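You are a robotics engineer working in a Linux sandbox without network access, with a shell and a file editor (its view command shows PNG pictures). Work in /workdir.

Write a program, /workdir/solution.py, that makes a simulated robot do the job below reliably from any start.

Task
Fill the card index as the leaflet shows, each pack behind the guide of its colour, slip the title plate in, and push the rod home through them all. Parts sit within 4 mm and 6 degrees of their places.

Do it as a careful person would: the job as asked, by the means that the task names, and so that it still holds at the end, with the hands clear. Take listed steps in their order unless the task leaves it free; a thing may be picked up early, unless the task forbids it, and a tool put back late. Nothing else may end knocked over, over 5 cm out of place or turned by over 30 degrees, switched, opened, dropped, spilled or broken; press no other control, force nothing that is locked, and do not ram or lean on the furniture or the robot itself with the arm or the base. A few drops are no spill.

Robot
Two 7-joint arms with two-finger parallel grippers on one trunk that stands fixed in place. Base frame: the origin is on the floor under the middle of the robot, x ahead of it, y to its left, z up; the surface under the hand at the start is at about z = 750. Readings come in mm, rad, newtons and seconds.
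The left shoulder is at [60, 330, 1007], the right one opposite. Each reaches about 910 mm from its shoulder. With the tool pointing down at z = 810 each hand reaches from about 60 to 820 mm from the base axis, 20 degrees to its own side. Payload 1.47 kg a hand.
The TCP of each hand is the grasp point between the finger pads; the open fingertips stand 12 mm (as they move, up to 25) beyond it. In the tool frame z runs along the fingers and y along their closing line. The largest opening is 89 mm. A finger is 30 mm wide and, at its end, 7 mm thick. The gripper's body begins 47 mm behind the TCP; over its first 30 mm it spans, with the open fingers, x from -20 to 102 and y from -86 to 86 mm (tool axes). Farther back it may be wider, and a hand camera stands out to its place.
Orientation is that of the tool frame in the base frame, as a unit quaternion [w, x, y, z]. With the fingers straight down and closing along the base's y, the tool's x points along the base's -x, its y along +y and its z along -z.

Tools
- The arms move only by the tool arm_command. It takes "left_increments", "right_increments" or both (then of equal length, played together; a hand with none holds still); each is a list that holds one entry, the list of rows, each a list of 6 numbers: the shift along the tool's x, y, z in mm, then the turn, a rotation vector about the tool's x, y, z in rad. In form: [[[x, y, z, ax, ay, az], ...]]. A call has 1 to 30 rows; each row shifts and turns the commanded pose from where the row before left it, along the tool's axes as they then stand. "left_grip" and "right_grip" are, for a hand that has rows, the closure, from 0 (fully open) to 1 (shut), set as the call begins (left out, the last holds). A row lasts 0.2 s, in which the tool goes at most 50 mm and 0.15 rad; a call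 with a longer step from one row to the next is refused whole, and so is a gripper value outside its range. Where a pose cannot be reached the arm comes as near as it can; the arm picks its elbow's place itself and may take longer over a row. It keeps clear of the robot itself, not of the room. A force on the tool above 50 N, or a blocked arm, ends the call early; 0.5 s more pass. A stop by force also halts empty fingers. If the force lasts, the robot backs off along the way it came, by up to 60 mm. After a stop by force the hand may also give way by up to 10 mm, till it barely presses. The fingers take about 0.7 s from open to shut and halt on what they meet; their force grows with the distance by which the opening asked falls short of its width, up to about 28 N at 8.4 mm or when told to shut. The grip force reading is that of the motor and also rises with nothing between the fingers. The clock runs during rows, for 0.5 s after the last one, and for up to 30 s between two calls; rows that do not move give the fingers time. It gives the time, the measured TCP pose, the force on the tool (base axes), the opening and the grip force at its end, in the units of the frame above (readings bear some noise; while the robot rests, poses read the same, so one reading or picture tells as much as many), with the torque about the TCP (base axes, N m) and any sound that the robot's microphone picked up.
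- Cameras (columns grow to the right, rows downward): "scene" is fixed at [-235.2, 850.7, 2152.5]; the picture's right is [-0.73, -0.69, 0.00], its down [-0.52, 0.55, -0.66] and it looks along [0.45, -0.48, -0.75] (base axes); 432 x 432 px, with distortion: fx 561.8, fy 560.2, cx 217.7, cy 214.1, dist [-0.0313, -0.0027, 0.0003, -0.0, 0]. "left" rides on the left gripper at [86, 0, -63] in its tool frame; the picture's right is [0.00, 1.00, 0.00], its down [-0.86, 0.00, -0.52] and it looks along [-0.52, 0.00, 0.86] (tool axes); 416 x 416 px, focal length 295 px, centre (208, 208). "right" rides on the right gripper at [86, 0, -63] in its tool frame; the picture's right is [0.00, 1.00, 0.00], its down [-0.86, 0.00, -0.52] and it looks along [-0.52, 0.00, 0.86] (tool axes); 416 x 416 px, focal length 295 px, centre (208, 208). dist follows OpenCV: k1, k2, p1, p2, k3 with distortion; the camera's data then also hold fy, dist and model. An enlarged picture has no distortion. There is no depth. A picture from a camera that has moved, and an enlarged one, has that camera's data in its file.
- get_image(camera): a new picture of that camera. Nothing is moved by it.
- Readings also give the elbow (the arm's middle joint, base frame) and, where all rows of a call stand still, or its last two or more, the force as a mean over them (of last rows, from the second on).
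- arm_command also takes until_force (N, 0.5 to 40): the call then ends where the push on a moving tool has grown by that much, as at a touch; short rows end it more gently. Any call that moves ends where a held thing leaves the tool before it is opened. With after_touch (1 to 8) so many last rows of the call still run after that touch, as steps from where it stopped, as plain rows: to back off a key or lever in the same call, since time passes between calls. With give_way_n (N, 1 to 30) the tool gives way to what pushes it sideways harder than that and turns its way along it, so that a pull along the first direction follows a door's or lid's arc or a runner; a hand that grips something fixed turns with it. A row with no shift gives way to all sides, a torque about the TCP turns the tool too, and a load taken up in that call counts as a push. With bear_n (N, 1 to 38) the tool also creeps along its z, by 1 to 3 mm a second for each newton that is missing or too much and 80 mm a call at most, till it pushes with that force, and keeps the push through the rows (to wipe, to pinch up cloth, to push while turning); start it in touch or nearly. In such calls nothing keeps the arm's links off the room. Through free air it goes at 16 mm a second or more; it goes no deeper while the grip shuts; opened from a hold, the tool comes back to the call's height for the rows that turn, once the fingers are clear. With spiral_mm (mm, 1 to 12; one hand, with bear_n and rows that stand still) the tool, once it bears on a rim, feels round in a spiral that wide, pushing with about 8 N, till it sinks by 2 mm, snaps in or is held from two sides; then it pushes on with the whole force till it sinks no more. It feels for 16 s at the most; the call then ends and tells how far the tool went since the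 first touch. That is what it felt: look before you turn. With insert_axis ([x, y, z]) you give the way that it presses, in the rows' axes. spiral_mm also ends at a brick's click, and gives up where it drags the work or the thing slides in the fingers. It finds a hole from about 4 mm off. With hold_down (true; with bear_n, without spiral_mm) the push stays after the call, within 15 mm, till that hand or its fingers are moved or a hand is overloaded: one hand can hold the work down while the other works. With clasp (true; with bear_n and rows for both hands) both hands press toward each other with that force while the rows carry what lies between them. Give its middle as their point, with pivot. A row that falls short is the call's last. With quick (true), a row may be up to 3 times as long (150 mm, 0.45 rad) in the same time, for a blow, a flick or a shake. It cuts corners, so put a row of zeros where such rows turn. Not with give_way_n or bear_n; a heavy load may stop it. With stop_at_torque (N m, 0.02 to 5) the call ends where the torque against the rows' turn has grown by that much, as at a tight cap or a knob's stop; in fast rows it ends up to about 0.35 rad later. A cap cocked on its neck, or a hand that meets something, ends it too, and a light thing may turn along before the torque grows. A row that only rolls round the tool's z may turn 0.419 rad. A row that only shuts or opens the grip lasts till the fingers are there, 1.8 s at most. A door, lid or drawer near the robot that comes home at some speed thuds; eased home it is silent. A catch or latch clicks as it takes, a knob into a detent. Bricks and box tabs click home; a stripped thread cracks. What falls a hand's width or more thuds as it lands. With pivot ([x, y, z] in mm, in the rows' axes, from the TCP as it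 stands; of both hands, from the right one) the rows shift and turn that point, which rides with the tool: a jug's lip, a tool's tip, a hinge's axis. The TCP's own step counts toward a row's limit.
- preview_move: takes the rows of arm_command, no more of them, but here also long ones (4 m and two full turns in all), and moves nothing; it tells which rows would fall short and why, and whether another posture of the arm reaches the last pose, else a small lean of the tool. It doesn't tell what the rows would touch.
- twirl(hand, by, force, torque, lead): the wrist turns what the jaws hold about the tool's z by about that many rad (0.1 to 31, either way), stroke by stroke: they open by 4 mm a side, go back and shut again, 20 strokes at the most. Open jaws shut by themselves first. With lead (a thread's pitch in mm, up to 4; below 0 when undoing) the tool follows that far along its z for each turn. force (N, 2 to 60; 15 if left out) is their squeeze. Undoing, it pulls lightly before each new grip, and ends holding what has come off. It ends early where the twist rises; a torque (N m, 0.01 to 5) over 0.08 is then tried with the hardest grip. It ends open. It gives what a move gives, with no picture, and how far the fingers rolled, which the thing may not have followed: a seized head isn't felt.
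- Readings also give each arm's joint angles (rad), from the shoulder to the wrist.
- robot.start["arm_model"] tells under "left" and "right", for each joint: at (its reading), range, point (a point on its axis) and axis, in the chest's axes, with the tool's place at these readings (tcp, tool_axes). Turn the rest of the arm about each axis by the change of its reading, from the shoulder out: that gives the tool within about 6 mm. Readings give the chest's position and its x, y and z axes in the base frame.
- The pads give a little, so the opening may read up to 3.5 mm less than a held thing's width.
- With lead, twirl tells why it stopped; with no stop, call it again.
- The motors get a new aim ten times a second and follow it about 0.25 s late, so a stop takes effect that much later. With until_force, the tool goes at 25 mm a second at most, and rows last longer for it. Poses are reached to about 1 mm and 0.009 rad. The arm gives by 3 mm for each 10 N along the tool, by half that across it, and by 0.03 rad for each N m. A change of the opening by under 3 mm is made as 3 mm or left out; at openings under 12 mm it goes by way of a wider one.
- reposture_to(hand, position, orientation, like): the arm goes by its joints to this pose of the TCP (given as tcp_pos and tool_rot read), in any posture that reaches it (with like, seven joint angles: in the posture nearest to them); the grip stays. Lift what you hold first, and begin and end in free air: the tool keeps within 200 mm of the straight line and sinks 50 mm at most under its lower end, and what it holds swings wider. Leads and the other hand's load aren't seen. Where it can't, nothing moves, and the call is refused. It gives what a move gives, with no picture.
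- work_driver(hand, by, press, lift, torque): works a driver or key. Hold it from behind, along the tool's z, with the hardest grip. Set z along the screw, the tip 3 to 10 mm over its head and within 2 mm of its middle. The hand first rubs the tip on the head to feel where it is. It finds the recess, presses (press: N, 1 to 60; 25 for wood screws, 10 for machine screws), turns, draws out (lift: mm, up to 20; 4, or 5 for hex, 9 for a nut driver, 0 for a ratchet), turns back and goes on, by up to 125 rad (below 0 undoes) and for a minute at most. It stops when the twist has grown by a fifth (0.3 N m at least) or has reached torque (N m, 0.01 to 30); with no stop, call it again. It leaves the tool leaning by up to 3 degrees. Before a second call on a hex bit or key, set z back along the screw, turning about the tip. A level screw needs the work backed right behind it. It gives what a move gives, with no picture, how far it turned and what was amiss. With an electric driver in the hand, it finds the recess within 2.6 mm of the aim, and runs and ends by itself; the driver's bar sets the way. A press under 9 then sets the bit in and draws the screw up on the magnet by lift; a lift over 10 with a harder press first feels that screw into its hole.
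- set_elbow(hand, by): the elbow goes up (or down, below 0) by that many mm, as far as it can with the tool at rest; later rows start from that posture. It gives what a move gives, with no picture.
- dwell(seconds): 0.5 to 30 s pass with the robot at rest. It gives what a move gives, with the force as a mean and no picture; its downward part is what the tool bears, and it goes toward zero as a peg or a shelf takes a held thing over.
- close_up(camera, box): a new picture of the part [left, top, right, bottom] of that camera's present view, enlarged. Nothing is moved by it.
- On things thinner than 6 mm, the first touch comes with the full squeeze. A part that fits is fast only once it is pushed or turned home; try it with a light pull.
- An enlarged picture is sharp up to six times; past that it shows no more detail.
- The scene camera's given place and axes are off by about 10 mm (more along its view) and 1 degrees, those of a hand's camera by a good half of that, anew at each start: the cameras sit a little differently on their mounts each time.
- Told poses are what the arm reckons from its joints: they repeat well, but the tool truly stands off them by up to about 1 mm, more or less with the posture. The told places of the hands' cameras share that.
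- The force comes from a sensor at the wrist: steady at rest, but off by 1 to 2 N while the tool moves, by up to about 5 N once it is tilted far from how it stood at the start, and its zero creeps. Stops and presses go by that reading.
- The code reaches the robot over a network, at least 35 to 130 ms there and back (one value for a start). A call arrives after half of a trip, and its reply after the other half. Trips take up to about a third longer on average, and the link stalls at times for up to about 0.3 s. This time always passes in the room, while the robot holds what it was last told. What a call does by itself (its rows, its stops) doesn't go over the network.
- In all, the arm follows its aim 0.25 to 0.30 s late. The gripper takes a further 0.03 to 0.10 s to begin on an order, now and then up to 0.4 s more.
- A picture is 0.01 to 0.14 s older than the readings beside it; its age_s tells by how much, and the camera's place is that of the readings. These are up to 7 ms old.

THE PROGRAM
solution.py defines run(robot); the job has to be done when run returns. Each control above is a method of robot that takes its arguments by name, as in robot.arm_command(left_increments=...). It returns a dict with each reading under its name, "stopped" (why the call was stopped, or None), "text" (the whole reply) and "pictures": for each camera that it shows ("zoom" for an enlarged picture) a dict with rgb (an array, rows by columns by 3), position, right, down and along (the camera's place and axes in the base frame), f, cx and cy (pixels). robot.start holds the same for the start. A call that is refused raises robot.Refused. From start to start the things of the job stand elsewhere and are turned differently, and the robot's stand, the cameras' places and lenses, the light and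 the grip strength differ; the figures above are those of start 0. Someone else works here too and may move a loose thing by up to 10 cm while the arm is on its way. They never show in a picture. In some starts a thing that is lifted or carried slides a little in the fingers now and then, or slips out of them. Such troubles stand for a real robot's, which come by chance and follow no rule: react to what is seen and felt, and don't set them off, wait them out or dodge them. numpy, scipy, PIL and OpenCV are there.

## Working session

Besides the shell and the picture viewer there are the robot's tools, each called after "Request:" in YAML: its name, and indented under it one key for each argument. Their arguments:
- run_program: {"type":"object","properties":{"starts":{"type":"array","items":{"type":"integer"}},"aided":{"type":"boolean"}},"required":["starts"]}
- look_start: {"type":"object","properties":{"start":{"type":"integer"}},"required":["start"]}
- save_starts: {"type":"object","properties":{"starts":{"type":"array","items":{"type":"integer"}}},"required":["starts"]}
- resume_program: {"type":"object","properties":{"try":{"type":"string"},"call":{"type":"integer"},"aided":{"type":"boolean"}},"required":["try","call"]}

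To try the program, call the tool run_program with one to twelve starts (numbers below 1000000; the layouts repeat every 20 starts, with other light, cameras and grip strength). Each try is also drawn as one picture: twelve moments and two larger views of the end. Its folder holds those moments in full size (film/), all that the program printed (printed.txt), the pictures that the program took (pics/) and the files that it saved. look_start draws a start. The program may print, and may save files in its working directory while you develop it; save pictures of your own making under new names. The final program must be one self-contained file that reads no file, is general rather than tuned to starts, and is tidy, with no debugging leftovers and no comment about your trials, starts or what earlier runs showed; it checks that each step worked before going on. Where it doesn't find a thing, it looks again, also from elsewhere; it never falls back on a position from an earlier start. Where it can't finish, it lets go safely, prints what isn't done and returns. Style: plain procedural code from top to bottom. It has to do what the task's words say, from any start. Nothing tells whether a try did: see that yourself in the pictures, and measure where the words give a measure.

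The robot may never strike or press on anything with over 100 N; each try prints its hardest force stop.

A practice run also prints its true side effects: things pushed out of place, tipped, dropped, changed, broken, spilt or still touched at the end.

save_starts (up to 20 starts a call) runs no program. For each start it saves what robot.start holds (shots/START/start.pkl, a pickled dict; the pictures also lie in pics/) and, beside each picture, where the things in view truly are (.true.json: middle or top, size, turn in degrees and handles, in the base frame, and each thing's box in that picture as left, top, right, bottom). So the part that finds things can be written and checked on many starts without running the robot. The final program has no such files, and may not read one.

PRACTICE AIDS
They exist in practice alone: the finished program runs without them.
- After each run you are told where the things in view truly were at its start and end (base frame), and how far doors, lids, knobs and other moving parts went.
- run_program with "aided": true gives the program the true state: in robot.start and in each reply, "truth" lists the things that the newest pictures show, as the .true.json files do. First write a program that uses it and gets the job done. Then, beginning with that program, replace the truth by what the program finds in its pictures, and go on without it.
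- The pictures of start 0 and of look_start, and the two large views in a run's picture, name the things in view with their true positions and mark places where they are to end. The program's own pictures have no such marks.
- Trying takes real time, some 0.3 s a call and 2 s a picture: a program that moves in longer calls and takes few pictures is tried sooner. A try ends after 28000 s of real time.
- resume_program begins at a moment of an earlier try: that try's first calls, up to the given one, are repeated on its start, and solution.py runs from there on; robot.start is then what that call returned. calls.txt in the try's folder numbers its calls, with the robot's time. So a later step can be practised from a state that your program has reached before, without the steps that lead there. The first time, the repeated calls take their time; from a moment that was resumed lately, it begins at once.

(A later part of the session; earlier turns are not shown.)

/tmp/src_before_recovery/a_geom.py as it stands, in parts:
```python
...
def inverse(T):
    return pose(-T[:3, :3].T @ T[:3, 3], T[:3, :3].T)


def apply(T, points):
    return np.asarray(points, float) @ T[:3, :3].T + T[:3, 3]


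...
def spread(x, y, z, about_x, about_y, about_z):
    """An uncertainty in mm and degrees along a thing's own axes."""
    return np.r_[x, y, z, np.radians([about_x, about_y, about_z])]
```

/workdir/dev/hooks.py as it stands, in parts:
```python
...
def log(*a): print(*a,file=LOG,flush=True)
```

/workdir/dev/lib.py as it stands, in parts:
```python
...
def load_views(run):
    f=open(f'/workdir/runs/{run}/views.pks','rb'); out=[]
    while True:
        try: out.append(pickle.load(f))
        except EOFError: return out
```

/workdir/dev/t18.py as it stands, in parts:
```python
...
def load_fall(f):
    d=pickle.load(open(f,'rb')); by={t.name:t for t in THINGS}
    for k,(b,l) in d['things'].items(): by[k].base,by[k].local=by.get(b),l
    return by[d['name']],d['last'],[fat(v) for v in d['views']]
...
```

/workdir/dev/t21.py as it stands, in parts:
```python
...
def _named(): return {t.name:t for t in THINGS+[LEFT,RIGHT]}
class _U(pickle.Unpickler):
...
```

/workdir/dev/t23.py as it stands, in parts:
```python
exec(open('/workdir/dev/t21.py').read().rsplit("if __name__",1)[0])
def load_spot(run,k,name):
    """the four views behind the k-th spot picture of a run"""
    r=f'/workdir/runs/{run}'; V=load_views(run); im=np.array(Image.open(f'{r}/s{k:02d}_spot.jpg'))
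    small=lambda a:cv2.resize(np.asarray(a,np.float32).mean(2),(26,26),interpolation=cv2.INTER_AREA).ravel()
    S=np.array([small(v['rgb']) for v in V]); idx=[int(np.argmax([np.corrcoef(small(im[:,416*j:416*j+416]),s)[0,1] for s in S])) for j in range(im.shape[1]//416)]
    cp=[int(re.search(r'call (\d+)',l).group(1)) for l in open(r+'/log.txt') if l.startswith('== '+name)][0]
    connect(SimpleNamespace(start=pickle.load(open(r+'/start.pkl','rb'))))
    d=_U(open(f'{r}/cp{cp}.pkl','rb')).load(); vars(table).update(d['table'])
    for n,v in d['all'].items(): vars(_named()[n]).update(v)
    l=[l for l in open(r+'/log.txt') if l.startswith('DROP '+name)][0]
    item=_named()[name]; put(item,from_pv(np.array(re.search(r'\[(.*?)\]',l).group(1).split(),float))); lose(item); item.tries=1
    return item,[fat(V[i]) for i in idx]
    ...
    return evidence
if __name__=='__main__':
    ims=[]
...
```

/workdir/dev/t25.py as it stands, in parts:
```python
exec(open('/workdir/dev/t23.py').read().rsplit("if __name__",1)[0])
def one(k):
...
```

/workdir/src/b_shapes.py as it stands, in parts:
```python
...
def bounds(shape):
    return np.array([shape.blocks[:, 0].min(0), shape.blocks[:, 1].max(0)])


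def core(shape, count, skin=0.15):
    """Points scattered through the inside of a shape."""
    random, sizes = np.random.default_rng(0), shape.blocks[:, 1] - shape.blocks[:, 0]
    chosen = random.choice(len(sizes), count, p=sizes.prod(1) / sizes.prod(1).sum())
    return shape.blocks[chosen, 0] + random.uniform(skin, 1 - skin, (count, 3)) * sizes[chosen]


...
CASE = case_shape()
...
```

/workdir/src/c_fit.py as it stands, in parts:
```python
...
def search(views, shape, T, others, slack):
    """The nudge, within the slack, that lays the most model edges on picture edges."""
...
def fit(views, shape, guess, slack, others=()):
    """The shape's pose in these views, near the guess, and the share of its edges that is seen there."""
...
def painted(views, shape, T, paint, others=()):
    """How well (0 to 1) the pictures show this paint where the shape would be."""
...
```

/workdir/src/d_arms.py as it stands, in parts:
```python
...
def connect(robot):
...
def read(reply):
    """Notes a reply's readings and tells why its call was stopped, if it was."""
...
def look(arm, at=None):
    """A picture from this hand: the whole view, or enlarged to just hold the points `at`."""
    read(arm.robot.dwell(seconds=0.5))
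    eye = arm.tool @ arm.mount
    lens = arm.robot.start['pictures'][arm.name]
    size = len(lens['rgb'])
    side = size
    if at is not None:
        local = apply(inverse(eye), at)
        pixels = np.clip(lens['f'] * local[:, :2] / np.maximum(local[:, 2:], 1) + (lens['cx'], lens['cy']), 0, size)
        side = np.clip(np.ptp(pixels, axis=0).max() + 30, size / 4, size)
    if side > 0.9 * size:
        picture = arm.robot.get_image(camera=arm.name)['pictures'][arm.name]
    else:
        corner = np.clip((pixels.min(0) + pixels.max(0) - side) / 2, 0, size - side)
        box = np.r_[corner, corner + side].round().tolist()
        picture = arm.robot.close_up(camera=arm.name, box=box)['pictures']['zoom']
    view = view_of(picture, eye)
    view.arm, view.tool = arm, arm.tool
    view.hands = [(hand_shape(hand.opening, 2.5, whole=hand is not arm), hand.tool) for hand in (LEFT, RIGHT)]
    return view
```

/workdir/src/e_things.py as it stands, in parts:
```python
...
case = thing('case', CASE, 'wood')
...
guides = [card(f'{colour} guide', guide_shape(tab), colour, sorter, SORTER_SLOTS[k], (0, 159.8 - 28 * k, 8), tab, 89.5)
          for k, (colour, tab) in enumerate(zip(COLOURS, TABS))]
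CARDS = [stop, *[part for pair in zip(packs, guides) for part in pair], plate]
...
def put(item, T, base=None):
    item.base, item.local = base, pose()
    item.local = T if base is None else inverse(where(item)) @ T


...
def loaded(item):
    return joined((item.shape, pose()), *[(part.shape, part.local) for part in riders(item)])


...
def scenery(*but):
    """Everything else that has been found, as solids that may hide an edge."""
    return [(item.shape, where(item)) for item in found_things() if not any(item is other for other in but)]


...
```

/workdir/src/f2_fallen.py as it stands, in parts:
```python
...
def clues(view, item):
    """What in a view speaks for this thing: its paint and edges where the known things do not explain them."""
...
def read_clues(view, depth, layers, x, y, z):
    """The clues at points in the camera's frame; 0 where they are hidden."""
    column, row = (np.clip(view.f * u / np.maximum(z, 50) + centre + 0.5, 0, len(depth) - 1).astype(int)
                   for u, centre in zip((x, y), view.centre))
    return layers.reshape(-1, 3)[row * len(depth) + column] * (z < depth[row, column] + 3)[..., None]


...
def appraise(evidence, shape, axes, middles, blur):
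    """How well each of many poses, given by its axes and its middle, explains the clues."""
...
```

Request:
run_program:
  starts: [106,211,307,300]

```text
start 106: the program ran to its end; ended at 1497 s after 1003 calls; force stops 0; side effects: none; picture: runs/042_start106/film.png
truly, at the start (base frame, mm): index case middle [441.0, -33.0, 794.0], turned 124.0 degrees; index pack middle [329.0, 288.0, 795.0], turned 8.0 degrees; tab guide middle [366.0, -359.0, 805.0], turned -19.0 degrees; index pack middle [344.0, 181.0, 795.0], turned 8.0 degrees; tab guide middle [397.0, -268.0, 805.0], turned -19.0 degrees; index pack middle [318.0, 359.0, 795.0], turned 8.0 degrees; tab guide middle [355.0, -389.0, 805.0], turned -19.0 degrees; index pack middle [339.0, 217.0, 795.0], turned 8.0 degrees; tab guide middle [407.0, -238.0, 805.0], turned -19.0 degrees; index pack middle [324.0, 324.0, 795.0], turned 8.0 degrees; tab guide middle [376.0, -329.0, 805.0], turned -19.0 degrees; index pack middle [334.0, 252.0, 795.0], turned 8.0 degrees; tab guide middle [386.0, -299.0, 805.0], turned -19.0 degrees; back stop middle [520.0, 372.0, 785.0], turned -23.0 degrees; title plate middle [417.0, -208.0, 778.0], turned -19.0 degrees; brass rod middle [570.0, -279.0, 770.0], turned -16.0 degrees
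truly, at the end (base frame, mm): index case middle [484.0, -4.0, 794.0], turned -85.0 degrees; index pack middle [414.0, -10.0, 795.0], turned -85.0 degrees; tab guide middle [401.0, -12.0, 805.0], turned -85.0 degrees; index pack middle [442.0, -8.0, 795.0], turned -85.0 degrees; tab guide middle [428.0, -9.0, 805.0], turned -85.0 degrees; index pack middle [470.0, -6.0, 795.0], turned -85.0 degrees; tab guide middle [456.0, -6.0, 805.0], turned -85.0 degrees; index pack middle [498.0, -2.0, 795.0], turned -85.0 degrees; tab guide middle [484.0, -5.0, 805.0], turned -85.0 degrees; index pack middle [526.0, 0.0, 795.0], turned -85.0 degrees; tab guide middle [512.0, -1.0, 805.0], turned -85.0 degrees; index pack middle [554.0, 2.0, 795.0], turned -85.0 degrees; tab guide middle [540.0, 1.0, 805.0], turned -85.0 degrees; back stop middle [573.0, 4.0, 793.0], turned -85.0 degrees; title plate middle [415.0, -207.0, 778.0], turned -17.0 degrees; brass rod middle [570.0, -279.0, 770.0], turned -16.0 degrees

start 211: the program ran to its end; ended at 1753 s after 1198 calls; force stops 0; side effects: none; picture: runs/042_start211/film.png
truly, at the start (base frame, mm): index case middle [672.0, -26.0, 794.0], turned -34.0 degrees; index pack middle [518.0, 346.0, 795.0], turned 32.0 degrees; tab guide middle [478.0, -214.0, 805.0], turned 4.0 degrees; index pack middle [574.0, 254.0, 795.0], turned 32.0 degrees; tab guide middle [471.0, -118.0, 805.0], turned 4.0 degrees; index pack middle [480.0, 407.0, 795.0], turned 32.0 degrees; tab guide middle [480.0, -246.0, 805.0], turned 4.0 degrees; index pack middle [555.0, 285.0, 795.0], turned 32.0 degrees; tab guide middle [469.0, -86.0, 805.0], turned 4.0 degrees; index pack middle [499.0, 377.0, 795.0], turned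 32.0 degrees; tab guide middle [476.0, -182.0, 805.0], turned 4.0 degrees; index pack middle [536.0, 315.0, 795.0], turned 32.0 degrees; tab guide middle [473.0, -150.0, 805.0], turned 4.0 degrees; back stop middle [721.0, 202.0, 785.0], turned -40.0 degrees; title plate middle [467.0, -54.0, 778.0], turned 4.0 degrees; brass rod middle [793.0, -325.0, 770.0], turned -2.0 degrees
truly, at the end (base frame, mm): index case middle [565.0, 57.0, 794.0], turned -95.0 degrees; index pack middle [496.0, 63.0, 795.0], turned -95.0 degrees; tab guide middle [482.0, 65.0, 805.0], turned -95.0 degrees; index pack middle [524.0, 60.0, 795.0], turned -95.0 degrees; tab guide middle [510.0, 61.0, 805.0], turned -95.0 degrees; index pack middle [552.0, 58.0, 795.0], turned -95.0 degrees; tab guide middle [538.0, 60.0, 805.0], turned -95.0 degrees; index pack middle [579.0, 56.0, 795.0], turned -95.0 degrees; tab guide middle [566.0, 56.0, 805.0], turned -95.0 degrees; index pack middle [607.0, 53.0, 795.0], turned -95.0 degrees; tab guide middle [594.0, 54.0, 805.0], turned -95.0 degrees; index pack middle [635.0, 51.0, 795.0], turned -95.0 degrees; tab guide middle [622.0, 52.0, 805.0], turned -95.0 degrees; back stop middle [655.0, 49.0, 793.0], turned -95.0 degrees; title plate middle [466.0, -55.0, 778.0], turned 4.0 degrees; brass rod middle [793.0, -325.0, 770.0], turned -2.0 degrees
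Trouble: the pink guide does not go into its slot
Trouble: the pink guide does not go into its slot
Trouble: the pink guide does not go into its slot

start 307: the program ran to its end; ended at 1375 s after 920 calls; force stops 0; side effects: none; picture: runs/042_start307/film.png
truly, at the start (base frame, mm): index case middle [625.0, 120.0, 794.0], turned 107.0 degrees; index pack middle [534.0, 484.0, 795.0], turned 1.0 degrees; tab guide middle [554.0, -201.0, 805.0], turned 10.0 degrees; index pack middle [535.0, 376.0, 795.0], turned 1.0 degrees; tab guide middle [538.0, -107.0, 805.0], turned 10.0 degrees; index pack middle [533.0, 556.0, 795.0], turned 1.0 degrees; tab guide middle [560.0, -233.0, 805.0], turned 10.0 degrees; index pack middle [535.0, 412.0, 795.0], turned 1.0 degrees; tab guide middle [532.0, -75.0, 805.0], turned 10.0 degrees; index pack middle [534.0, 520.0, 795.0], turned 1.0 degrees; tab guide middle [549.0, -170.0, 805.0], turned 10.0 degrees; index pack middle [535.0, 448.0, 795.0], turned 1.0 degrees; tab guide middle [543.0, -138.0, 805.0], turned 10.0 degrees; back stop middle [805.0, 373.0, 785.0], turned 39.0 degrees; title plate middle [527.0, -43.0, 778.0], turned 10.0 degrees; brass rod middle [719.0, -125.0, 770.0], turned 8.0 degrees
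truly, at the end (base frame, mm): index case middle [544.0, 98.0, 794.0], turned -88.0 degrees; index pack middle [474.0, 96.0, 795.0], turned -88.0 degrees; tab guide middle [461.0, 96.0, 805.0], turned -88.0 degrees; index pack middle [502.0, 97.0, 795.0], turned -89.0 degrees; tab guide middle [489.0, 96.0, 805.0], turned -88.0 degrees; index pack middle [530.0, 98.0, 795.0], turned -89.0 degrees; tab guide middle [517.0, 97.0, 805.0], turned -88.0 degrees; index pack middle [558.0, 99.0, 795.0], turned -89.0 degrees; tab guide middle [544.0, 98.0, 805.0], turned -88.0 degrees; index pack middle [586.0, 99.0, 795.0], turned -88.0 degrees; tab guide middle [572.0, 100.0, 805.0], turned -88.0 degrees; index pack middle [614.0, 101.0, 795.0], turned -88.0 degrees; tab guide middle [600.0, 100.0, 805.0], turned -88.0 degrees; back stop middle [634.0, 100.0, 793.0], turned -89.0 degrees; title plate middle [527.0, -44.0, 778.0], turned 10.0 degrees; brass rod middle [719.0, -125.0, 770.0], turned 8.0 degrees

start 300: the program ran to its end; ended at 1026 s after 718 calls; force stops 0; side effects: index guide orange is still touched; picture: runs/042_start300/film.png
truly, at the start (base frame, mm): index case middle [610.0, 67.0, 794.0], turned 104.0 degrees; index pack middle [492.0, 299.0, 795.0], turned -2.0 degrees; tab guide middle [558.0, -321.0, 805.0], turned 17.0 degrees; index pack middle [487.0, 191.0, 795.0], turned -2.0 degrees; tab guide middle [529.0, -230.0, 805.0], turned 17.0 degrees; index pack middle [494.0, 371.0, 795.0], turned -2.0 degrees; tab guide middle [568.0, -352.0, 805.0], turned 17.0 degrees; index pack middle [489.0, 227.0, 795.0], turned -2.0 degrees; tab guide middle [520.0, -199.0, 805.0], turned 17.0 degrees; index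 pack middle [493.0, 335.0, 795.0], turned -2.0 degrees; tab guide middle [549.0, -291.0, 805.0], turned 17.0 degrees; index pack middle [490.0, 263.0, 795.0], turned -2.0 degrees; tab guide middle [539.0, -260.0, 805.0], turned 17.0 degrees; back stop middle [662.0, 247.0, 785.0], turned -39.0 degrees; title plate middle [510.0, -169.0, 778.0], turned 17.0 degrees; brass rod middle [752.0, -264.0, 770.0], turned -21.0 degrees
truly, at the end (base frame, mm): index case middle [575.0, 28.0, 794.0], turned -79.0 degrees; index pack middle [492.0, 299.0, 795.0], turned -2.0 degrees; index pack middle [487.0, 191.0, 795.0], turned -2.0 degrees; tab guide middle [529.0, -230.0, 805.0], turned 18.0 degrees; index pack middle [494.0, 371.0, 795.0], turned -2.0 degrees; index pack middle [489.0, 227.0, 795.0], turned -2.0 degrees; tab guide middle [519.0, -199.0, 805.0], turned 18.0 degrees; index pack middle [493.0, 335.0, 795.0], turned -2.0 degrees; tab guide middle [549.0, -291.0, 805.0], turned 18.0 degrees; index pack middle [644.0, 40.0, 795.0], turned -79.0 degrees; tab guide middle [618.0, 40.0, 923.0], turned -78.0 degrees; back stop middle [663.0, 44.0, 793.0], turned -79.0 degrees; title plate middle [510.0, -169.0, 778.0], turned 18.0 degrees; brass rod middle [752.0, -264.0, 770.0], turned -21.0 degrees; guide sorter middle [539.0, -260.0, 763.0], turned 18.0 degrees; leaflet middle [953.0, 99.0, 883.0], turned -94.0 degrees
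Trouble: the orange guide does not go into its slot
Trouble: the orange guide does not go into its slot
Trouble: the orange guide does not go into its slot
Trouble: the orange guide does not go into its slot
Trouble: the orange guide does not go into its slot
Trouble: the orange guide does not go into its slot
Trouble: the orange guide does not go into its slot
Trouble: the right hand did not get there (out of reach)
Trouble: the right hand did not get there (out of reach)
Trouble: the right hand did not get there (out of reach)
Trouble: the right hand did not get there (out of reach)
Trouble: the right hand did not get there (out of reach)
Trouble: the right hand did not get there (out of reach)
Trouble: the right hand did not get there (out of reach)
Trouble: the right hand did not get there (out of reach)
```

```bash
cd /workdir; grep -h EXP runs/042_*/log.txt | cut -c5-
```

```text
orange guide   ..OOOOO.. ...OOOO.. vision y tilt yaw [ 1.58  0.66 -0.15]
green guide    ..OOOO... ...O..... vision y tilt yaw [ 1.76  0.81 -0.16]
pink guide     .OOOOOO.. ...OOO... vision y tilt yaw [ 1.8   0.83 -0.26]
blue guide     ..OOOOO.. ...OOOO.. vision y tilt yaw [ 1.47  0.77 -0.31]
yellow guide   .OOOOOO.. OOOOOO... vision y tilt yaw [ 1.6   0.9  -0.13]
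grey guide     ..OOOOO.. ..OOOOO.. vision y tilt yaw [-0.1  -0.25 -0.14]
orange guide   ..OOOOO.. ..OOOOOO. vision y tilt yaw [0.72 0.3  0.01]
green guide    .OOOOOO.. ...OOO... vision y tilt yaw [ 0.66  0.96 -0.02]
pink guide     ..OOOOOOO ...OOOOOO vision y tilt yaw [ 0.04  0.76 -0.2 ]
blue guide     .OOOOOOO. ..OOOOO.. vision y tilt yaw [ 0.68  0.28 -0.13]
yellow guide   ..OOOOOO. ...OOOOOO vision y tilt yaw [1.72 1.34 0.11]
grey guide     ...OOOOOO ...OOOOOO vision y tilt yaw [-0.52 -0.4   0.09]
orange guide   ..OOOO... ...OOO... vision y tilt yaw [1.33 1.06 0.68]
orange guide   .OOOOO... ...OOOO.. vision y tilt yaw [ 1.76  1.01 -0.07]
green guide    ..OOOOO.. ..OOOO... vision y tilt yaw [0.95 0.54 0.34]
pink guide     ..OOOOOO. ..OOOOO.. vision y tilt yaw [1.03 0.62 0.07]
blue guide     ...OOOO.. ...OOO... vision y tilt yaw [0.49 0.23 0.15]
yellow guide   ..OOOOO.. ...OOO... vision y tilt yaw [ 1.9   1.15 -0.01]
grey guide     ...OOOO.. ...OOOOOO vision y tilt yaw [1.01 0.57 0.04]
```

```bash
cd /workdir; python3 - <<'E'
import re,numpy as np
np.set_printoptions(precision=1,suppress=True,sign=' ',floatmode='fixed')
for run,name in (('042_start300','orange guide'),('042_start211','pink guide')):
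    sec=[s for s in open(f'runs/{run}/log.txt').read().split('\n== ') if s.startswith(name)][0].split('EXP')[1]
    tot=np.array([0,1.2,0,0,0,0.]); n=0; print(run)
    for l in sec.split('\n'):
        m=re.search(r'guide (?:rl|lr) (\S+) d \[(.*?)\]',l)
        if m: tot+=np.array(m.group(2).split(),float); q=m.group(1)
        m=re.search(r"'pace': ([245]), 'until_force': [57]\} miss \[(.*?)\] F \[(.*?)\].*(True|False)",l)
        if m and (m.group(4)=='True' or m.group(1)=='2'):
            n+=1
            if n<15: print('  inhand',tot,q,'pace',m.group(1),'miss',np.array(m.group(2).split(),float)[:3],m.group(4))
    print([l[:260] for l in sec.split('\n') if 'SHORT' in l][:1])
E
```

```text
042_start300
  inhand [-0.7  1.8 -0.1  0.1 -0.1 -0.6] 0.63 pace 2 miss [ 2.4 -1.1 -5.0] True
  inhand [-1.7  2.2  0.8  0.3  1.3 -0.8] 0.67 pace 2 miss [ -2.4   0.4 -11.5] True
  inhand [-2.1  2.3  0.8  0.4  1.5 -0.7] 0.65 pace 2 miss [ 3.2 -0.8 -7.1] True
  inhand [-3.6  2.3  1.6  0.4  2.5 -0.8] 0.67 pace 2 miss [ -5.5   0.7 -13.6] True
  inhand [-3.4  2.3  1.7  0.4  2.4 -0.7] 0.65 pace 2 miss [ 3.5 -0.2 -6.7] True
  inhand [-5.6  2.3  3.3  0.3  4.0 -0.8] 0.63 pace 2 miss [ -3.1   0.1 -13.1] True
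  inhand [-6.0  2.3  2.6  0.3  4.1 -0.9] 0.62 pace 2 miss [ 2.3 -1.4 -5.8] True
  inhand [-7.6  2.1  4.0  0.1  5.2 -1.1] 0.7 pace 2 miss [ -3.6   0.7 -13.2] True
  inhand [-7.0  2.1  3.7  0.1  4.8 -1.1] 0.58 pace 2 miss [ 3.6 -0.4 -7.7] True
  inhand [-8.7  2.1  4.6  0.1  6.1 -1.1] 0.71 pace 2 miss [ -2.0  -0.6 -11.3] True
  inhand [-9.4  2.2  4.7  0.1  6.3 -1.0] 0.67 pace 2 miss [ 2.9 -0.8 -6.2] True
  inhand [-11.4   1.9   5.6  -0.1   7.8  -1.2] 0.67 pace 2 miss [ -2.0   0.7 -13.1] True
  inhand [-10.9   1.8   5.8  -0.1   7.3  -1.2] 0.64 pace 2 miss [ 3.8 -0.0 -5.6] True
  inhand [-12.6   2.1   6.7   0.1   8.6  -1.0] 0.7 pace 2 miss [ -2.0  -0.1 -13.1] True
["  SHORT right [633.1   12.1  937.1  179.81 -19.63 -78.43] goal [636.38  -2.25 977.78 179.78 -18.28 -78.19] other [ 323.2   100.3  1079.8  -179.86   14.87 -170.03] ['right hand out of reach, approached as far as the arm can: row 1 (row 1: the arm is stretched; "]
042_start211
  inhand [-0.4  2.2 -2.0  0.2 -0.1  0.6] 0.61 pace 2 miss [ 2.9 -0.9 -9.8] True
  inhand [-1.4  2.1 -1.8  0.5  0.7  0.9] 0.61 pace 2 miss [ -4.5   0.6 -11.0] True
  inhand [-1.1  2.2 -2.0  0.6  0.4  1.0] 0.64 pace 2 miss [  3.4  -1.2 -10.2] True
  inhand [-1.8  2.9 -1.6  1.0  1.1  1.0] 0.6 pace 2 miss [-3.1  1.0 -7.7] True
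  inhand [-1.0  2.2 -1.9  0.6  0.4  1.1] 0.65 pace 2 miss [  2.9   0.1 -10.1] True
  inhand [-1.7  2.9 -1.6  1.0  1.1  1.0] 0.59 pace 2 miss [-2.7  0.2 -7.8] True
  inhand [-1.1  2.2 -2.0  0.6  0.6  1.1] 0.64 pace 2 miss [ 3.6 -1.3 -9.8] True
  inhand [-1.7  3.0 -1.6  1.0  1.1  1.1] 0.59 pace 2 miss [ -3.3   1.1 -11.3] True
  inhand [-1.4  2.9 -1.6  1.1  0.8  1.1] 0.63 pace 2 miss [  3.2   0.3 -10.5] True
  inhand [-1.9  3.0 -1.6  1.0  1.1  0.9] 0.59 pace 2 miss [ -4.1   0.6 -10.8] True
  inhand [-1.4  2.8 -1.8  1.0  0.8  1.1] 0.61 pace 2 miss [ 3.5 -1.2 -9.9] True
  inhand [-1.9  2.9 -1.5  1.0  1.2  0.9] 0.6 pace 2 miss [ -3.8   1.2 -11.3] True
  inhand [-1.7  2.8 -1.7  0.9  1.0  1.2] 0.63 pace 2 miss [ 3.4 -0.1 -9.7] True
  inhand [-2.0  2.8 -1.4  0.9  1.3  1.1] 0.59 pace 2 miss [-0.3  0.5  0.2] False
[]
```

```bash
cd /workdir && cat > dev/t29.py <<'E'
exec(open('/workdir/dev/t23.py').read().rsplit("if __name__",1)[0])
def test(views,part,guess):
    T,share=fit(views,part.shape,guess,spread(1,0.5,1,0.5,0.5,0.5),scenery(part))
    ev=[clues(v,part) for v in views]
    pts=apply(T,core(part.shape,400)); vals=np.concatenate([read_clues(*e,*apply(inverse(e[0].eye),pts).T)[:,0] for e in ev]); vals=vals[vals!=0]
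    return f's{share:.2f} p{painted(views,part.shape,T,part.paint,scenery(part)):.2f} c{vals.mean():.2f} a{appraise(ev,part.shape,T[None,:3,:3],apply(T,[bounds(part.shape).mean(0)]),1.2)[0]:.2f}'
def one(k):
    item,last,views=load_fall(FALLS[k]); item.base=item.local=None
    s=f'{k} {item.name:13s} absent '+test(views,item,case.local@item.seat)
    i=[c is item for c in CARDS].index(True)
    if i:
        put(item,P[k]); p=CARDS[i-1]; s+=f' | {p.name:13s} present '+test(views,p,case.local@p.seat)
    return s
if __name__=='__main__':
    from multiprocessing import Pool
    for s in Pool(2).imap(one,range(len(FALLS))): print(s.replace('0.','.'),flush=True)
    r='/workdir/runs/040_start306'; V=load_views('040_start306'); connect(SimpleNamespace(start=pickle.load(open(r+'/start.pkl','rb'))))
    d=_U(open(f'{r}/cp576.pkl','rb')).load(); vars(table).update(d['table'])
    for n,v in d['all'].items(): vars(_named()[n]).update(v)
    calls=[l for l in open(r+'/calls.txt')]; print(calls[5][:100])
    n=sum(('get_image' in l or 'close_up' in l) for l in calls if l.split()[0].rstrip(':').isdigit() and int(l.split()[0].rstrip(':'))<=612)
    g=guides[5]; print(n,[round(v['f']) for v in V[n-2:n+5]],test([fat(v) for v in V[n:n+4]],g,case.local@g.seat))
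    v=fat(V[n-1]); T,_=fit([v],CASE,case.local,spread(2.5,2.5,1.5,.3,.3,.5),scenery(case)); T,s=fit([v],g.shape,T@g.seat,spread(1,.3,1.2,.3,2,.2),[(loaded(case),T)]); print(s)
E
export OMP_NUM_THREADS=1 OPENBLAS_NUM_THREADS=1; python3 dev/t29.py 2>&1 | cut -c1-130
```

```text
0 green pack    absent s.19 p.00 c-.76 a-.06 | orange guide  present s.64 p.93 c.13 a.03
1 green guide   absent s.26 p.00 c-.86 a-.21 | green pack    present s.24 p.00 c-.90 a-.29
2 blue guide    absent s.30 p.26 c-.33 a-.02 | blue pack     present s.70 p.76 c.76 a.07
3 grey pack     absent s.36 p.15 c-.54 a-.06 | yellow guide  present s.32 p.10 c-.52 a-.02
4 back stop     absent s.33 p.06 c-.63 a-.11
5 orange pack   absent s.34 p.24 c-.35 a-.05 | back stop     present s.37 p.07 c-.58 a-.30
6 green guide   absent s.38 p.39 c-.39 a-.07 | green pack    present s.83 p.75 c.82 a.51
7 pink pack     absent s.35 p.05 c-.75 a-.36 | green guide   present s.37 p.47 c-.32 a-.07
8 yellow guide  absent s.27 p.79 c.60 a.09 | yellow pack   present s.80 p.37 c.43 a.12
9 orange guide  absent s.33 p.54 c-.11 a-.02 | orange pack   present s.84 p.73 c.41 a.38
10 blue pack     absent s.20 p.01 c-.84 a-.35 | pink guide    present s.67 p.68 c.23 a.18
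11 yellow guide  absent s.37 p.22 c-.44 a-.05 | yellow pack   present s.75 p.53 c.59 a.39
12 grey pack     absent s.65 p.50 c.45 a.26 | yellow guide  present s.33 p.14 c-.29 a-.01
13 orange pack   absent s.35 p.11 c-.46 a-.20 | back stop     present s.83 p.35 c.12 a.20
14 green pack    absent s.27 p.00 c-.86 a-.36 | orange guide  present s.69 p.76 c.63 a.35
15 green guide   absent s.21 p.00 c-.65 a-.03 | green pack    present s.17 p.00 c-.75 a-.06
16 back stop     absent s.32 p.07 c-.66 a-.26
17 orange pack   absent s.32 p.30 c-.30 a-.03 | back stop     present s.32 p.05 c-.65 a-.32
18 orange guide  absent s.25 p.29 c-.35 a-.06 | orange pack   present s.35 p.28 c-.32 a-.05
19 green pack    absent s.38 p.76 c.74 a.39 | orange guide  present s.29 p.15 c-.22 a-.02
20 back stop     absent s.43 p.01 c-.79 a-.06
21 green guide   absent s.10 p.68 c-.07 a-.02 | green pack    present s.83 p.90 c.85 a.04
22 pink pack     absent s.32 p.03 c-.79 a-.11 | green guide   present s.52 p.56 c-.19 a-.01
23 yellow pack   absent s.32 p.55 c.59 a.31 | blue guide    present s.69 p.18 c.06 a.06
24 orange guide  absent s.31 p.48 c-.30 a-.04 | orange pack   present s.76 p.71 c.49 a.41
25 green pack    absent s.34 p.00 c-.85 a-.28 | orange guide  present s.31 p.54 c-.21 a-.01
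26 blue pack     absent s.27 p.01 c-.81 a-.23 | pink guide    present s.72 p.69 c.30 a.12
27 yellow pack   absent s.26 p.49 c.55 a.30 | blue guide    present s.64 p.12 c-.13 a.08
28 back stop     absent s.30 p.02 c-.75 a-.22
29 green guide   absent s.44 p.33 c-.39 a-.01 | green pack    present s.36 p.48 c.56 a.03
30 blue pack     absent s.28 p.00 c-.85 a-.33 | pink guide    present s.69 p.69 c.28 a.18
31 grey pack     absent s.42 p.13 c-.55 a-.10 | yellow guide  present s.69 p.45 c.23 a.11
32 grey guide    absent s.33 p.53 c.31 a.13 | grey pack     present s.28 p.24 c-.21 a-.05
6 12.8 s arm_command

115 [757, 761, 295, 295, 295, 295, 709] s0.54 p0.46 c0.19 a0.09
0.6355594824085988
```

```bash
cd /workdir && wc -l src/*.py && cat src/h_cards.py
```

```text
   69 src/a_geom.py
  146 src/b_shapes.py
  201 src/c_fit.py
  212 src/d_arms.py
  138 src/e_things.py
  154 src/f1_survey.py
  146 src/f2_fallen.py
  227 src/f3_regrip.py
  101 src/g_case.py
  163 src/h_cards.py
  125 src/i_rod.py
   34 src/j_run.py
 1716 total


# ---------------------------------------------------------------- filing the cards

def watch_pose(arm, part):
    """Where the free hand's camera, between the arms, sees the part face on and leaves the other hand room."""
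    target = apply(case.local, (0, 40, 70))
    distance = 345 + max(60 - part.seat[1, 3], 0) + 15 * (part.tries % 3)
    return aimed(arm, target, pointing(np.degrees(np.arctan2(target[1], 280)), 23), distance)


def stand_by(arm):
    goal = pose((case.local[0, 3] - 150, 100 * arm.side, 1080), pointing(10 * arm.side, 15))
    distance, angle = apart(arm.tool, goal)
    if distance > 5:
        (move if distance < 250 and angle < 45 else swing)(arm, goal)
    if arm.opening < 80:
        set_jaws(arm, 89)


def look_again(item):
    """For a thing that is not where it stood: finds its stand anew, and if that has not moved, takes it as fallen."""
    before = where(item)
    if item.base is not None:
        locate(item.base)
    if apart(before, where(item))[0] < 6:
        lose(item)
    raise Trouble(f'the {item.name} was not where it had been')


def fetch(part):
    """Takes a standing part by its faces."""
    T, pinch = where(part), apply(part.grips[0], FINGERTIP * Z)
    arm = LEFT if T[1, 3] > case.local[1, 3] else RIGHT
    grip = next((grip for grip in part.grips if in_reach(arm, shifted(T @ grip, (10, 0, 50)))), None)
    if grip is None:
        raise Trouble(f'the {part.name} is out of reach')
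    swing(arm, drawn_in(arm, shifted(T @ grip, 140 * Z)))
    stand_by(arm.other)
    set_jaws(arm, part.thickness + 14)
    for height in (80, 24):
        move(arm, drawn_in(arm, shifted(upright(T, pinch) @ grip, height * Z), T[:3, 0]))
        view = look(arm)
        T, share = fit([view], part.shape, T, spread(3.5, 2, 0.5, 0.5, 0.3, 1), scenery(part))
        if share < 0.42 or painted([view], part.shape, T, part.paint, scenery(part)) < 0.05:
            look_again(part)
    grasp(arm, part, upright(T, pinch) @ grip, grip, 14, part.thickness)


def inspect(part, slack):
    """Measures the case and the held part with both cameras."""
    arm = part.base
    own = look(arm)
    track(own)
    other = look_on(arm.other, np.vstack([corners(case), corners(part)]))
    T, share = fit([own, other], part.shape, where(part), slack, scenery(part))
    if share < 0.42:
        raise Trouble(f'the {part.name} is not seen in the fingers')
    put(part, T, arm)


def over_seat(part, height, x=0.0, y=0.0, roll=0.0):
    """The tool pose that holds the part over its place, with its foot at this height in the case."""
    T = pose((x, part.seat[1, 3] + y, height), turn(Y, roll))
    return upright(case.local) @ T @ inverse(part.local)


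def slide_in(part, side, y):
    """Puts one bottom corner between the walls, leans it on its wall and lets the other one follow."""
    arm, rim = part.base, part.rim
    roll = side * np.degrees(3 / bounds(part.shape)[1, 0])
    shy = -2.5 if part is plate or part is stop else 0.0
    high = max(rim + 14, 94 if part is plate else 0)
    if glide(arm, over_seat(part, high, -side, shy, roll), pace=5, until_force=5):
        return False
    inspect(part, spread(1.5, 0.7, 1.5, 0.3, 1, 0.3))
    settle(arm, over_seat(part, high - 3, -1.3 * side, y + shy, roll), part.local[:3, 3])
    release = release_height(part, inverse(part.local))
    path = [over_seat(part, rim + 5, -1.3 * side, y + shy, roll), over_seat(part, rim - 0.5, -1.3 * side, y, roll),
            over_seat(part, rim - 0.5, side, y, roll), over_seat(part, rim - 6, side, y, roll / 2),
            over_seat(part, max(rim - 14, release))]
    return not (glide(arm, *path, pace=2, until_force=5) or glide(arm, over_seat(part, release), pace=4, until_force=7))


def insert(part):
    """Carries the held part to its slot, lowers it in as far as the fingers can go and lets it settle."""
    arm = part.base
    for side, y in ((1, 0), (-1, 0), (1, 0.9), (-1, -0.9)):
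        stand_by(arm.other)
        move(arm, shifted(arm.aim, 25 * Z), pace=8)
        lifted = shifted(arm.aim, max(TABLE + CARRY - corners(part)[:, 2].min(), 0) * Z)
        move(arm, drawn_in(arm, lifted, where(part)[:3, 0]), over_seat(part, CARRY), pace=28)
        move(arm.other, watch_pose(arm.other, part))
        inspect(part, spread(4, 1, 4, 0.5, 3, 0.5) * (1 + part.fallen))
        move(arm, over_seat(part, 108), pace=10)
        if slide_in(part, side, y + 0.7 * (part is plate)):
            set_jaws(arm, part.thickness + 9)
            part.base, part.local = case, part.seat
            return
        if arm.opening < 1:
            raise Trouble(f'the {part.name} slipped from the fingers')
    raise Trouble(f'the {part.name} does not go into its slot')


def standing_proud(part, watcher):
    """How far the part stands above its seat."""
    view = look_on(watcher, np.vstack([corners(case), corners(part)]))
    T, share = fit([view], part.shape, case.local @ part.seat, spread(1, 0.3, 7, 0.3, 2, 0.2), scenery(part))
    if share < 0.4:
        lose(part)
        raise Trouble(f'the {part.name} is not seen in its slot')
    return apply(inverse(case.local @ part.seat) @ T, bounds(part.shape) * (1, 0, 0))[:, 2].max()


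def press_down(arm, part):
    top = upright(case.local) @ part.seat @ pose((0, -3 if part is plate else 0, 11)) @ part.grips[0]
    set_jaws(arm, 0)
    move(arm, shifted(top, 50 * Z))
    glide(arm, top, pace=4, until_force=8)


def regain(part):
    """Takes up a fallen part and passes it on till it is held fit for filing."""
    if not in_hand(part):
        pick_up(part)
    for _ in range(3):
        if fileable(part, inverse(part.local), part.base):
            return carry(part.base, aloft(part.base, over_seat(part, CARRY)))
        hand_over(part)
    raise Trouble(f'no good grip is found on the {part.name}')


def seated(part):
    offsets = apply(inverse(case.local @ part.seat) @ where(part), bounds(part.shape)) - bounds(part.shape)
    return (abs(offsets) < (3, 3.5, 3)).all()


def file_card(part):
    """Brings one part from wherever it is to its seat in the case."""
    if in_hand(part) and part.base.opening < 1:
        lose(part)
    if where(part) is None:
        seek(part)
        if seated(part):
            part.base, part.local = case, part.seat
            return
    if part.base is not case:
        if part.fallen:
            regain(part)
        elif not in_hand(part):
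            fetch(part)
        insert(part)
    arm = part.arm
    for _ in range(3):
        move(arm, shifted(arm.aim, 30 * Z), pace=15)
        rise(arm)
        if standing_proud(part, arm.other) < 3:
            stand_by(arm.other)
            move(arm, pose((450, 280 * arm.side, 1100), arm.aim[:3, :3]))
            return
        press_down(arm, part)
    lose(part)
    raise Trouble(f'the {part.name} does not sink to its seat')
```

```bash
cd /workdir && cat src/a_geom.py src/b_shapes.py
```

```text
"""Fills the card index: back stop, six packs with their guides, title plate, rod.

Lengths are in mm and angles in degrees unless said otherwise. A pose is a 4 x 4 matrix in
the base frame. Every thing has its own frame: x across it, y from its front to its back, z up.
"""
from itertools import product
from types import SimpleNamespace

import cv2
import numpy as np
from scipy.ndimage import gaussian_filter1d
from scipy.optimize import least_squares, linear_sum_assignment
from scipy.spatial.transform import Rotation

# ---------------------------------------------------------------- poses

X, Y, Z = np.eye(3)


def turn(axis, degrees):
    return Rotation.from_rotvec(np.radians(degrees) * axis).as_matrix()


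def pose(place=(0, 0, 0), axes=np.eye(3)):
    T = np.eye(4)
    T[:3, :3], T[:3, 3] = axes, place
    return T


def inverse(T):
    return pose(-T[:3, :3].T @ T[:3, 3], T[:3, :3].T)


def apply(T, points):
    return np.asarray(points, float) @ T[:3, :3].T + T[:3, 3]


def shifted(T, by):
    return pose(T[:3, 3] + by, T[:3, :3])


def nudged(T, step):
    """T moved by three shifts and three turns in its own axes."""
    return T @ pose(step[:3], Rotation.from_rotvec(step[3:]).as_matrix())


def between(A, B):
    """The step that nudges A to B."""
    D = inverse(A) @ B
    return np.r_[D[:3, 3], Rotation.from_matrix(D[:3, :3]).as_rotvec()]


def apart(A, B):
    """Distance (mm) and angle (degrees) between two poses."""
    step = between(A, B)
    return np.linalg.norm(step[:3]), np.degrees(np.linalg.norm(step[3:]))


def yaw_of(T):
    return np.degrees(np.arctan2(T[1, 0], T[0, 0]))


def wrap(degrees):
    return (degrees + 180) % 360 - 180


def spread(x, y, z, about_x, about_y, about_z):
    """An uncertainty in mm and degrees along a thing's own axes."""
    return np.r_[x, y, z, np.radians([about_x, about_y, about_z])]


# ---------------------------------------------------------------- shapes

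def block(x0, x1, y0, y1, z0, z1):
    return np.sort([[x0, y0, z0], [x1, y1, z1]], axis=0).astype(float)


def both_sides(x0, x1, y0, y1, z0, z1):
    return [block(x0, x1, y0, y1, z0, z1), block(-x0, -x1, y0, y1, z0, z1)]


def inside(blocks, points):
    points = points[:, None]
    return ((points > blocks[:, 0]) & (points < blocks[:, 1])).all(2).any(1)


def stroke(start, end, radius=0.0, step=3.0):
    """Rows of point, direction and radius along an edge; a radius makes it a round bar's outline."""
    start, end = np.array(start, float), np.array(end, float)
    length = np.linalg.norm(end - start)
    count = max(1, round(length / step))
    points = start + np.outer((np.arange(count) + 0.5) / count, end - start)
    return np.c_[points, np.tile(np.r_[(end - start) / length, radius], (count, 1))]


def creases(blocks, axes=(0, 1, 2), step=3.0):
    """The edges of a solid that is made of blocks."""
    blocks, edges = np.array(blocks), []
    for corners in blocks:
        for a in axes:
            e, f, g = np.roll(np.eye(3), -a, axis=0)
            for i, j in np.ndindex(2, 2):
                foot = corners[i] * f + corners[j] * g
                edge = stroke(foot + corners[0] * e, foot + corners[1] * e, step=step)
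                filled = sum(inside(blocks, edge[:, :3] + u * f + v * g) * 1
                             for u in (-0.1, 0.1) for v in (-0.1, 0.1))
                edges.append(edge[filled % 2 == 1])
    return np.vstack(edges)


def bar(y0, y1, radius, step=3.0):
    return np.vstack([stroke((0, y0, 0), (0, y1, 0), r, step) for r in (radius, -radius)])


def ring(y, radius, z=0.0):
    rim = [turn(Y, angle) @ (radius, y, 0) + z * Z for angle in range(0, 361, 18)]
    return np.vstack([stroke(start, end) for start, end in zip(rim, rim[1:])])


def shape_of(blocks, *edges):
    return SimpleNamespace(blocks=np.array(blocks), edges=np.vstack(edges or [creases(blocks)]))


def bounds(shape):
    return np.array([shape.blocks[:, 0].min(0), shape.blocks[:, 1].max(0)])


def core(shape, count, skin=0.15):
    """Points scattered through the inside of a shape."""
    random, sizes = np.random.default_rng(0), shape.blocks[:, 1] - shape.blocks[:, 0]
    chosen = random.choice(len(sizes), count, p=sizes.prod(1) / sizes.prod(1).sum())
    return shape.blocks[chosen, 0] + random.uniform(skin, 1 - skin, (count, 3)) * sizes[chosen]


def slab(width, thickness, height):
    return block(-width / 2, width / 2, -thickness / 2, thickness / 2, 0, height)


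def case_shape():
    walls = [block(-61.4, 61.4, 0, 12, 0, 87.8), block(-61.4, 61.4, 201.4, 213.4, 0, 59.8),
             block(-53.6, 53.6, 12, 201.4, 0, 8.3), *both_sides(53.6, 61.4, 12, 201.4, 0, 51.6)]
    ribs = [rib for y in np.r_[12.2 + 28 * np.arange(7), 21.4 + 28 * np.arange(6)]
            for rib in both_sides(48, 53.6, y, y + 6, 8.3, 46.5)]
    holder = [block(-34, 34, -5.8, 0, 45, 49), *both_sides(31, 34, -5.8, 0, 49, 76),
              *both_sides(26, 31, -5.8, -3.4, 49, 74)]
    rib_edges = creases(ribs, axes=[2], step=6)
    return shape_of(walls + ribs + holder, creases(walls), creases(holder),
                    rib_edges[abs(rib_edges[:, 0]) < 50])


def guide_shape(tab):
    body = slab(105, 2.4, 77.5)
    return shape_of([body, block(tab - 14, tab + 14, -1.2, 1.2, 77.5, 94)])


def stand_shape(half_length, slots, slot_width):
    sides = [slot[1, 3] + side * slot_width / 2 for slot in slots for side in (-1, 1)]
    ends = np.reshape([-half_length, *sides, half_length], (-1, 2))
    return shape_of([block(-58, 58, -half_length, half_length, 0, 8), *[block(-58, 58, *y, 8, 26) for y in ends]])


def rod_shape():
    return shape_of([block(-1.7, 1.7, -95, 117.5, -1.7, 1.7), block(-6.3, 6.3, -117.2, -100, -6.3, 6.3)],
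                    bar(-94, 113, 2.4), bar(-115.5, -102, 9, step=1.5), bar(-99, -95, 6, step=1.5),
                    ring(-115.5, 9), ring(-102, 9), ring(-117.5, 7))


def joined(*members):
    """One shape from several, each given with its pose in the whole."""
    blocks = [np.sort(apply(T, shape.blocks), axis=1) for shape, T in members]
    edges = [np.c_[apply(T, shape.edges[:, :3]), shape.edges[:, 3:6] @ T[:3, :3].T, shape.edges[:, 6]]
             for shape, T in members]
    return shape_of(np.vstack(blocks), *edges)


def fingertip(opening):
    """How far the fingers end beyond the TCP."""
    return 24.5 - 12.5 * (opening / 89) ** 3


def hand_shape(opening, margin=0.0, whole=True):
    """Pads, fingers and their links; if whole, also the body, the camera and the wrist."""
    inner, tip = max(opening, 0) / 2, fingertip(opening) + margin
    fingers = [block(-half - margin, half + margin, side * inner, side * (inner + thick + margin), tip - a, tip - b)
               for half, thick, a, b in ((15, 7, 0, 7), (15, 14, 7, 45), (12, 30, 45, 58), (10, 50, 58, 90))
               for side in (1, -1)]
    body = [block(-35, 35, -54, 54, -170, -43), block(-56, 110, -18, 18, -125, -60),
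            block(-55, 55, -55, 55, -280, -170)]
    return SimpleNamespace(blocks=np.array(fingers + body if whole else fingers))


def gap(shape, T, solids):
    """The least gap between a shape and the solids, each a pair of shape and pose; below 0 if they overlap."""
    gaps = []
    for other, S in solids:
        A, B = T[:3, :3].T, S[:3, :3].T
        axes = np.vstack([A, B, np.cross(A[:, None], B).reshape(9, 3) + 1e-9])
        axes /= np.linalg.norm(axes, axis=1, keepdims=True)
        offsets = (apply(T, shape.blocks.mean(1))[:, None] - apply(S, other.blocks.mean(1))) @ axes.T
        own, others = np.ptp(shape.blocks, axis=1) @ abs(A @ axes.T), np.ptp(other.blocks, axis=1) @ abs(B @ axes.T)
        gaps.append((abs(offsets) - (own[:, None] + others) / 2).max(2).min())
    return min(gaps)


RACK_SLOTS = [pose((0, 36 * k - 90, 8)) for k in range(6)]
SORTER_SLOTS = [pose((0, 32 * k - 96, 8)) for k in range(7)]
CASE = case_shape()
RACK = stand_shape(110, RACK_SLOTS, 13.5)
SORTER = stand_shape(116, SORTER_SLOTS, 3.4)
PACK = shape_of([slab(105, 12, 74)])
STOP = shape_of([slab(105, 14, 70)])
PLATE = shape_of([slab(60, 2.4, 40)])
ROD = rod_shape()
CRADLE = shape_of([block(-15, 15, -90, 90, 0, 6),
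                   *both_sides(3, 15, -86, -74, 6, 23), *both_sides(3, 15, 74, 86, 6, 23)])
```

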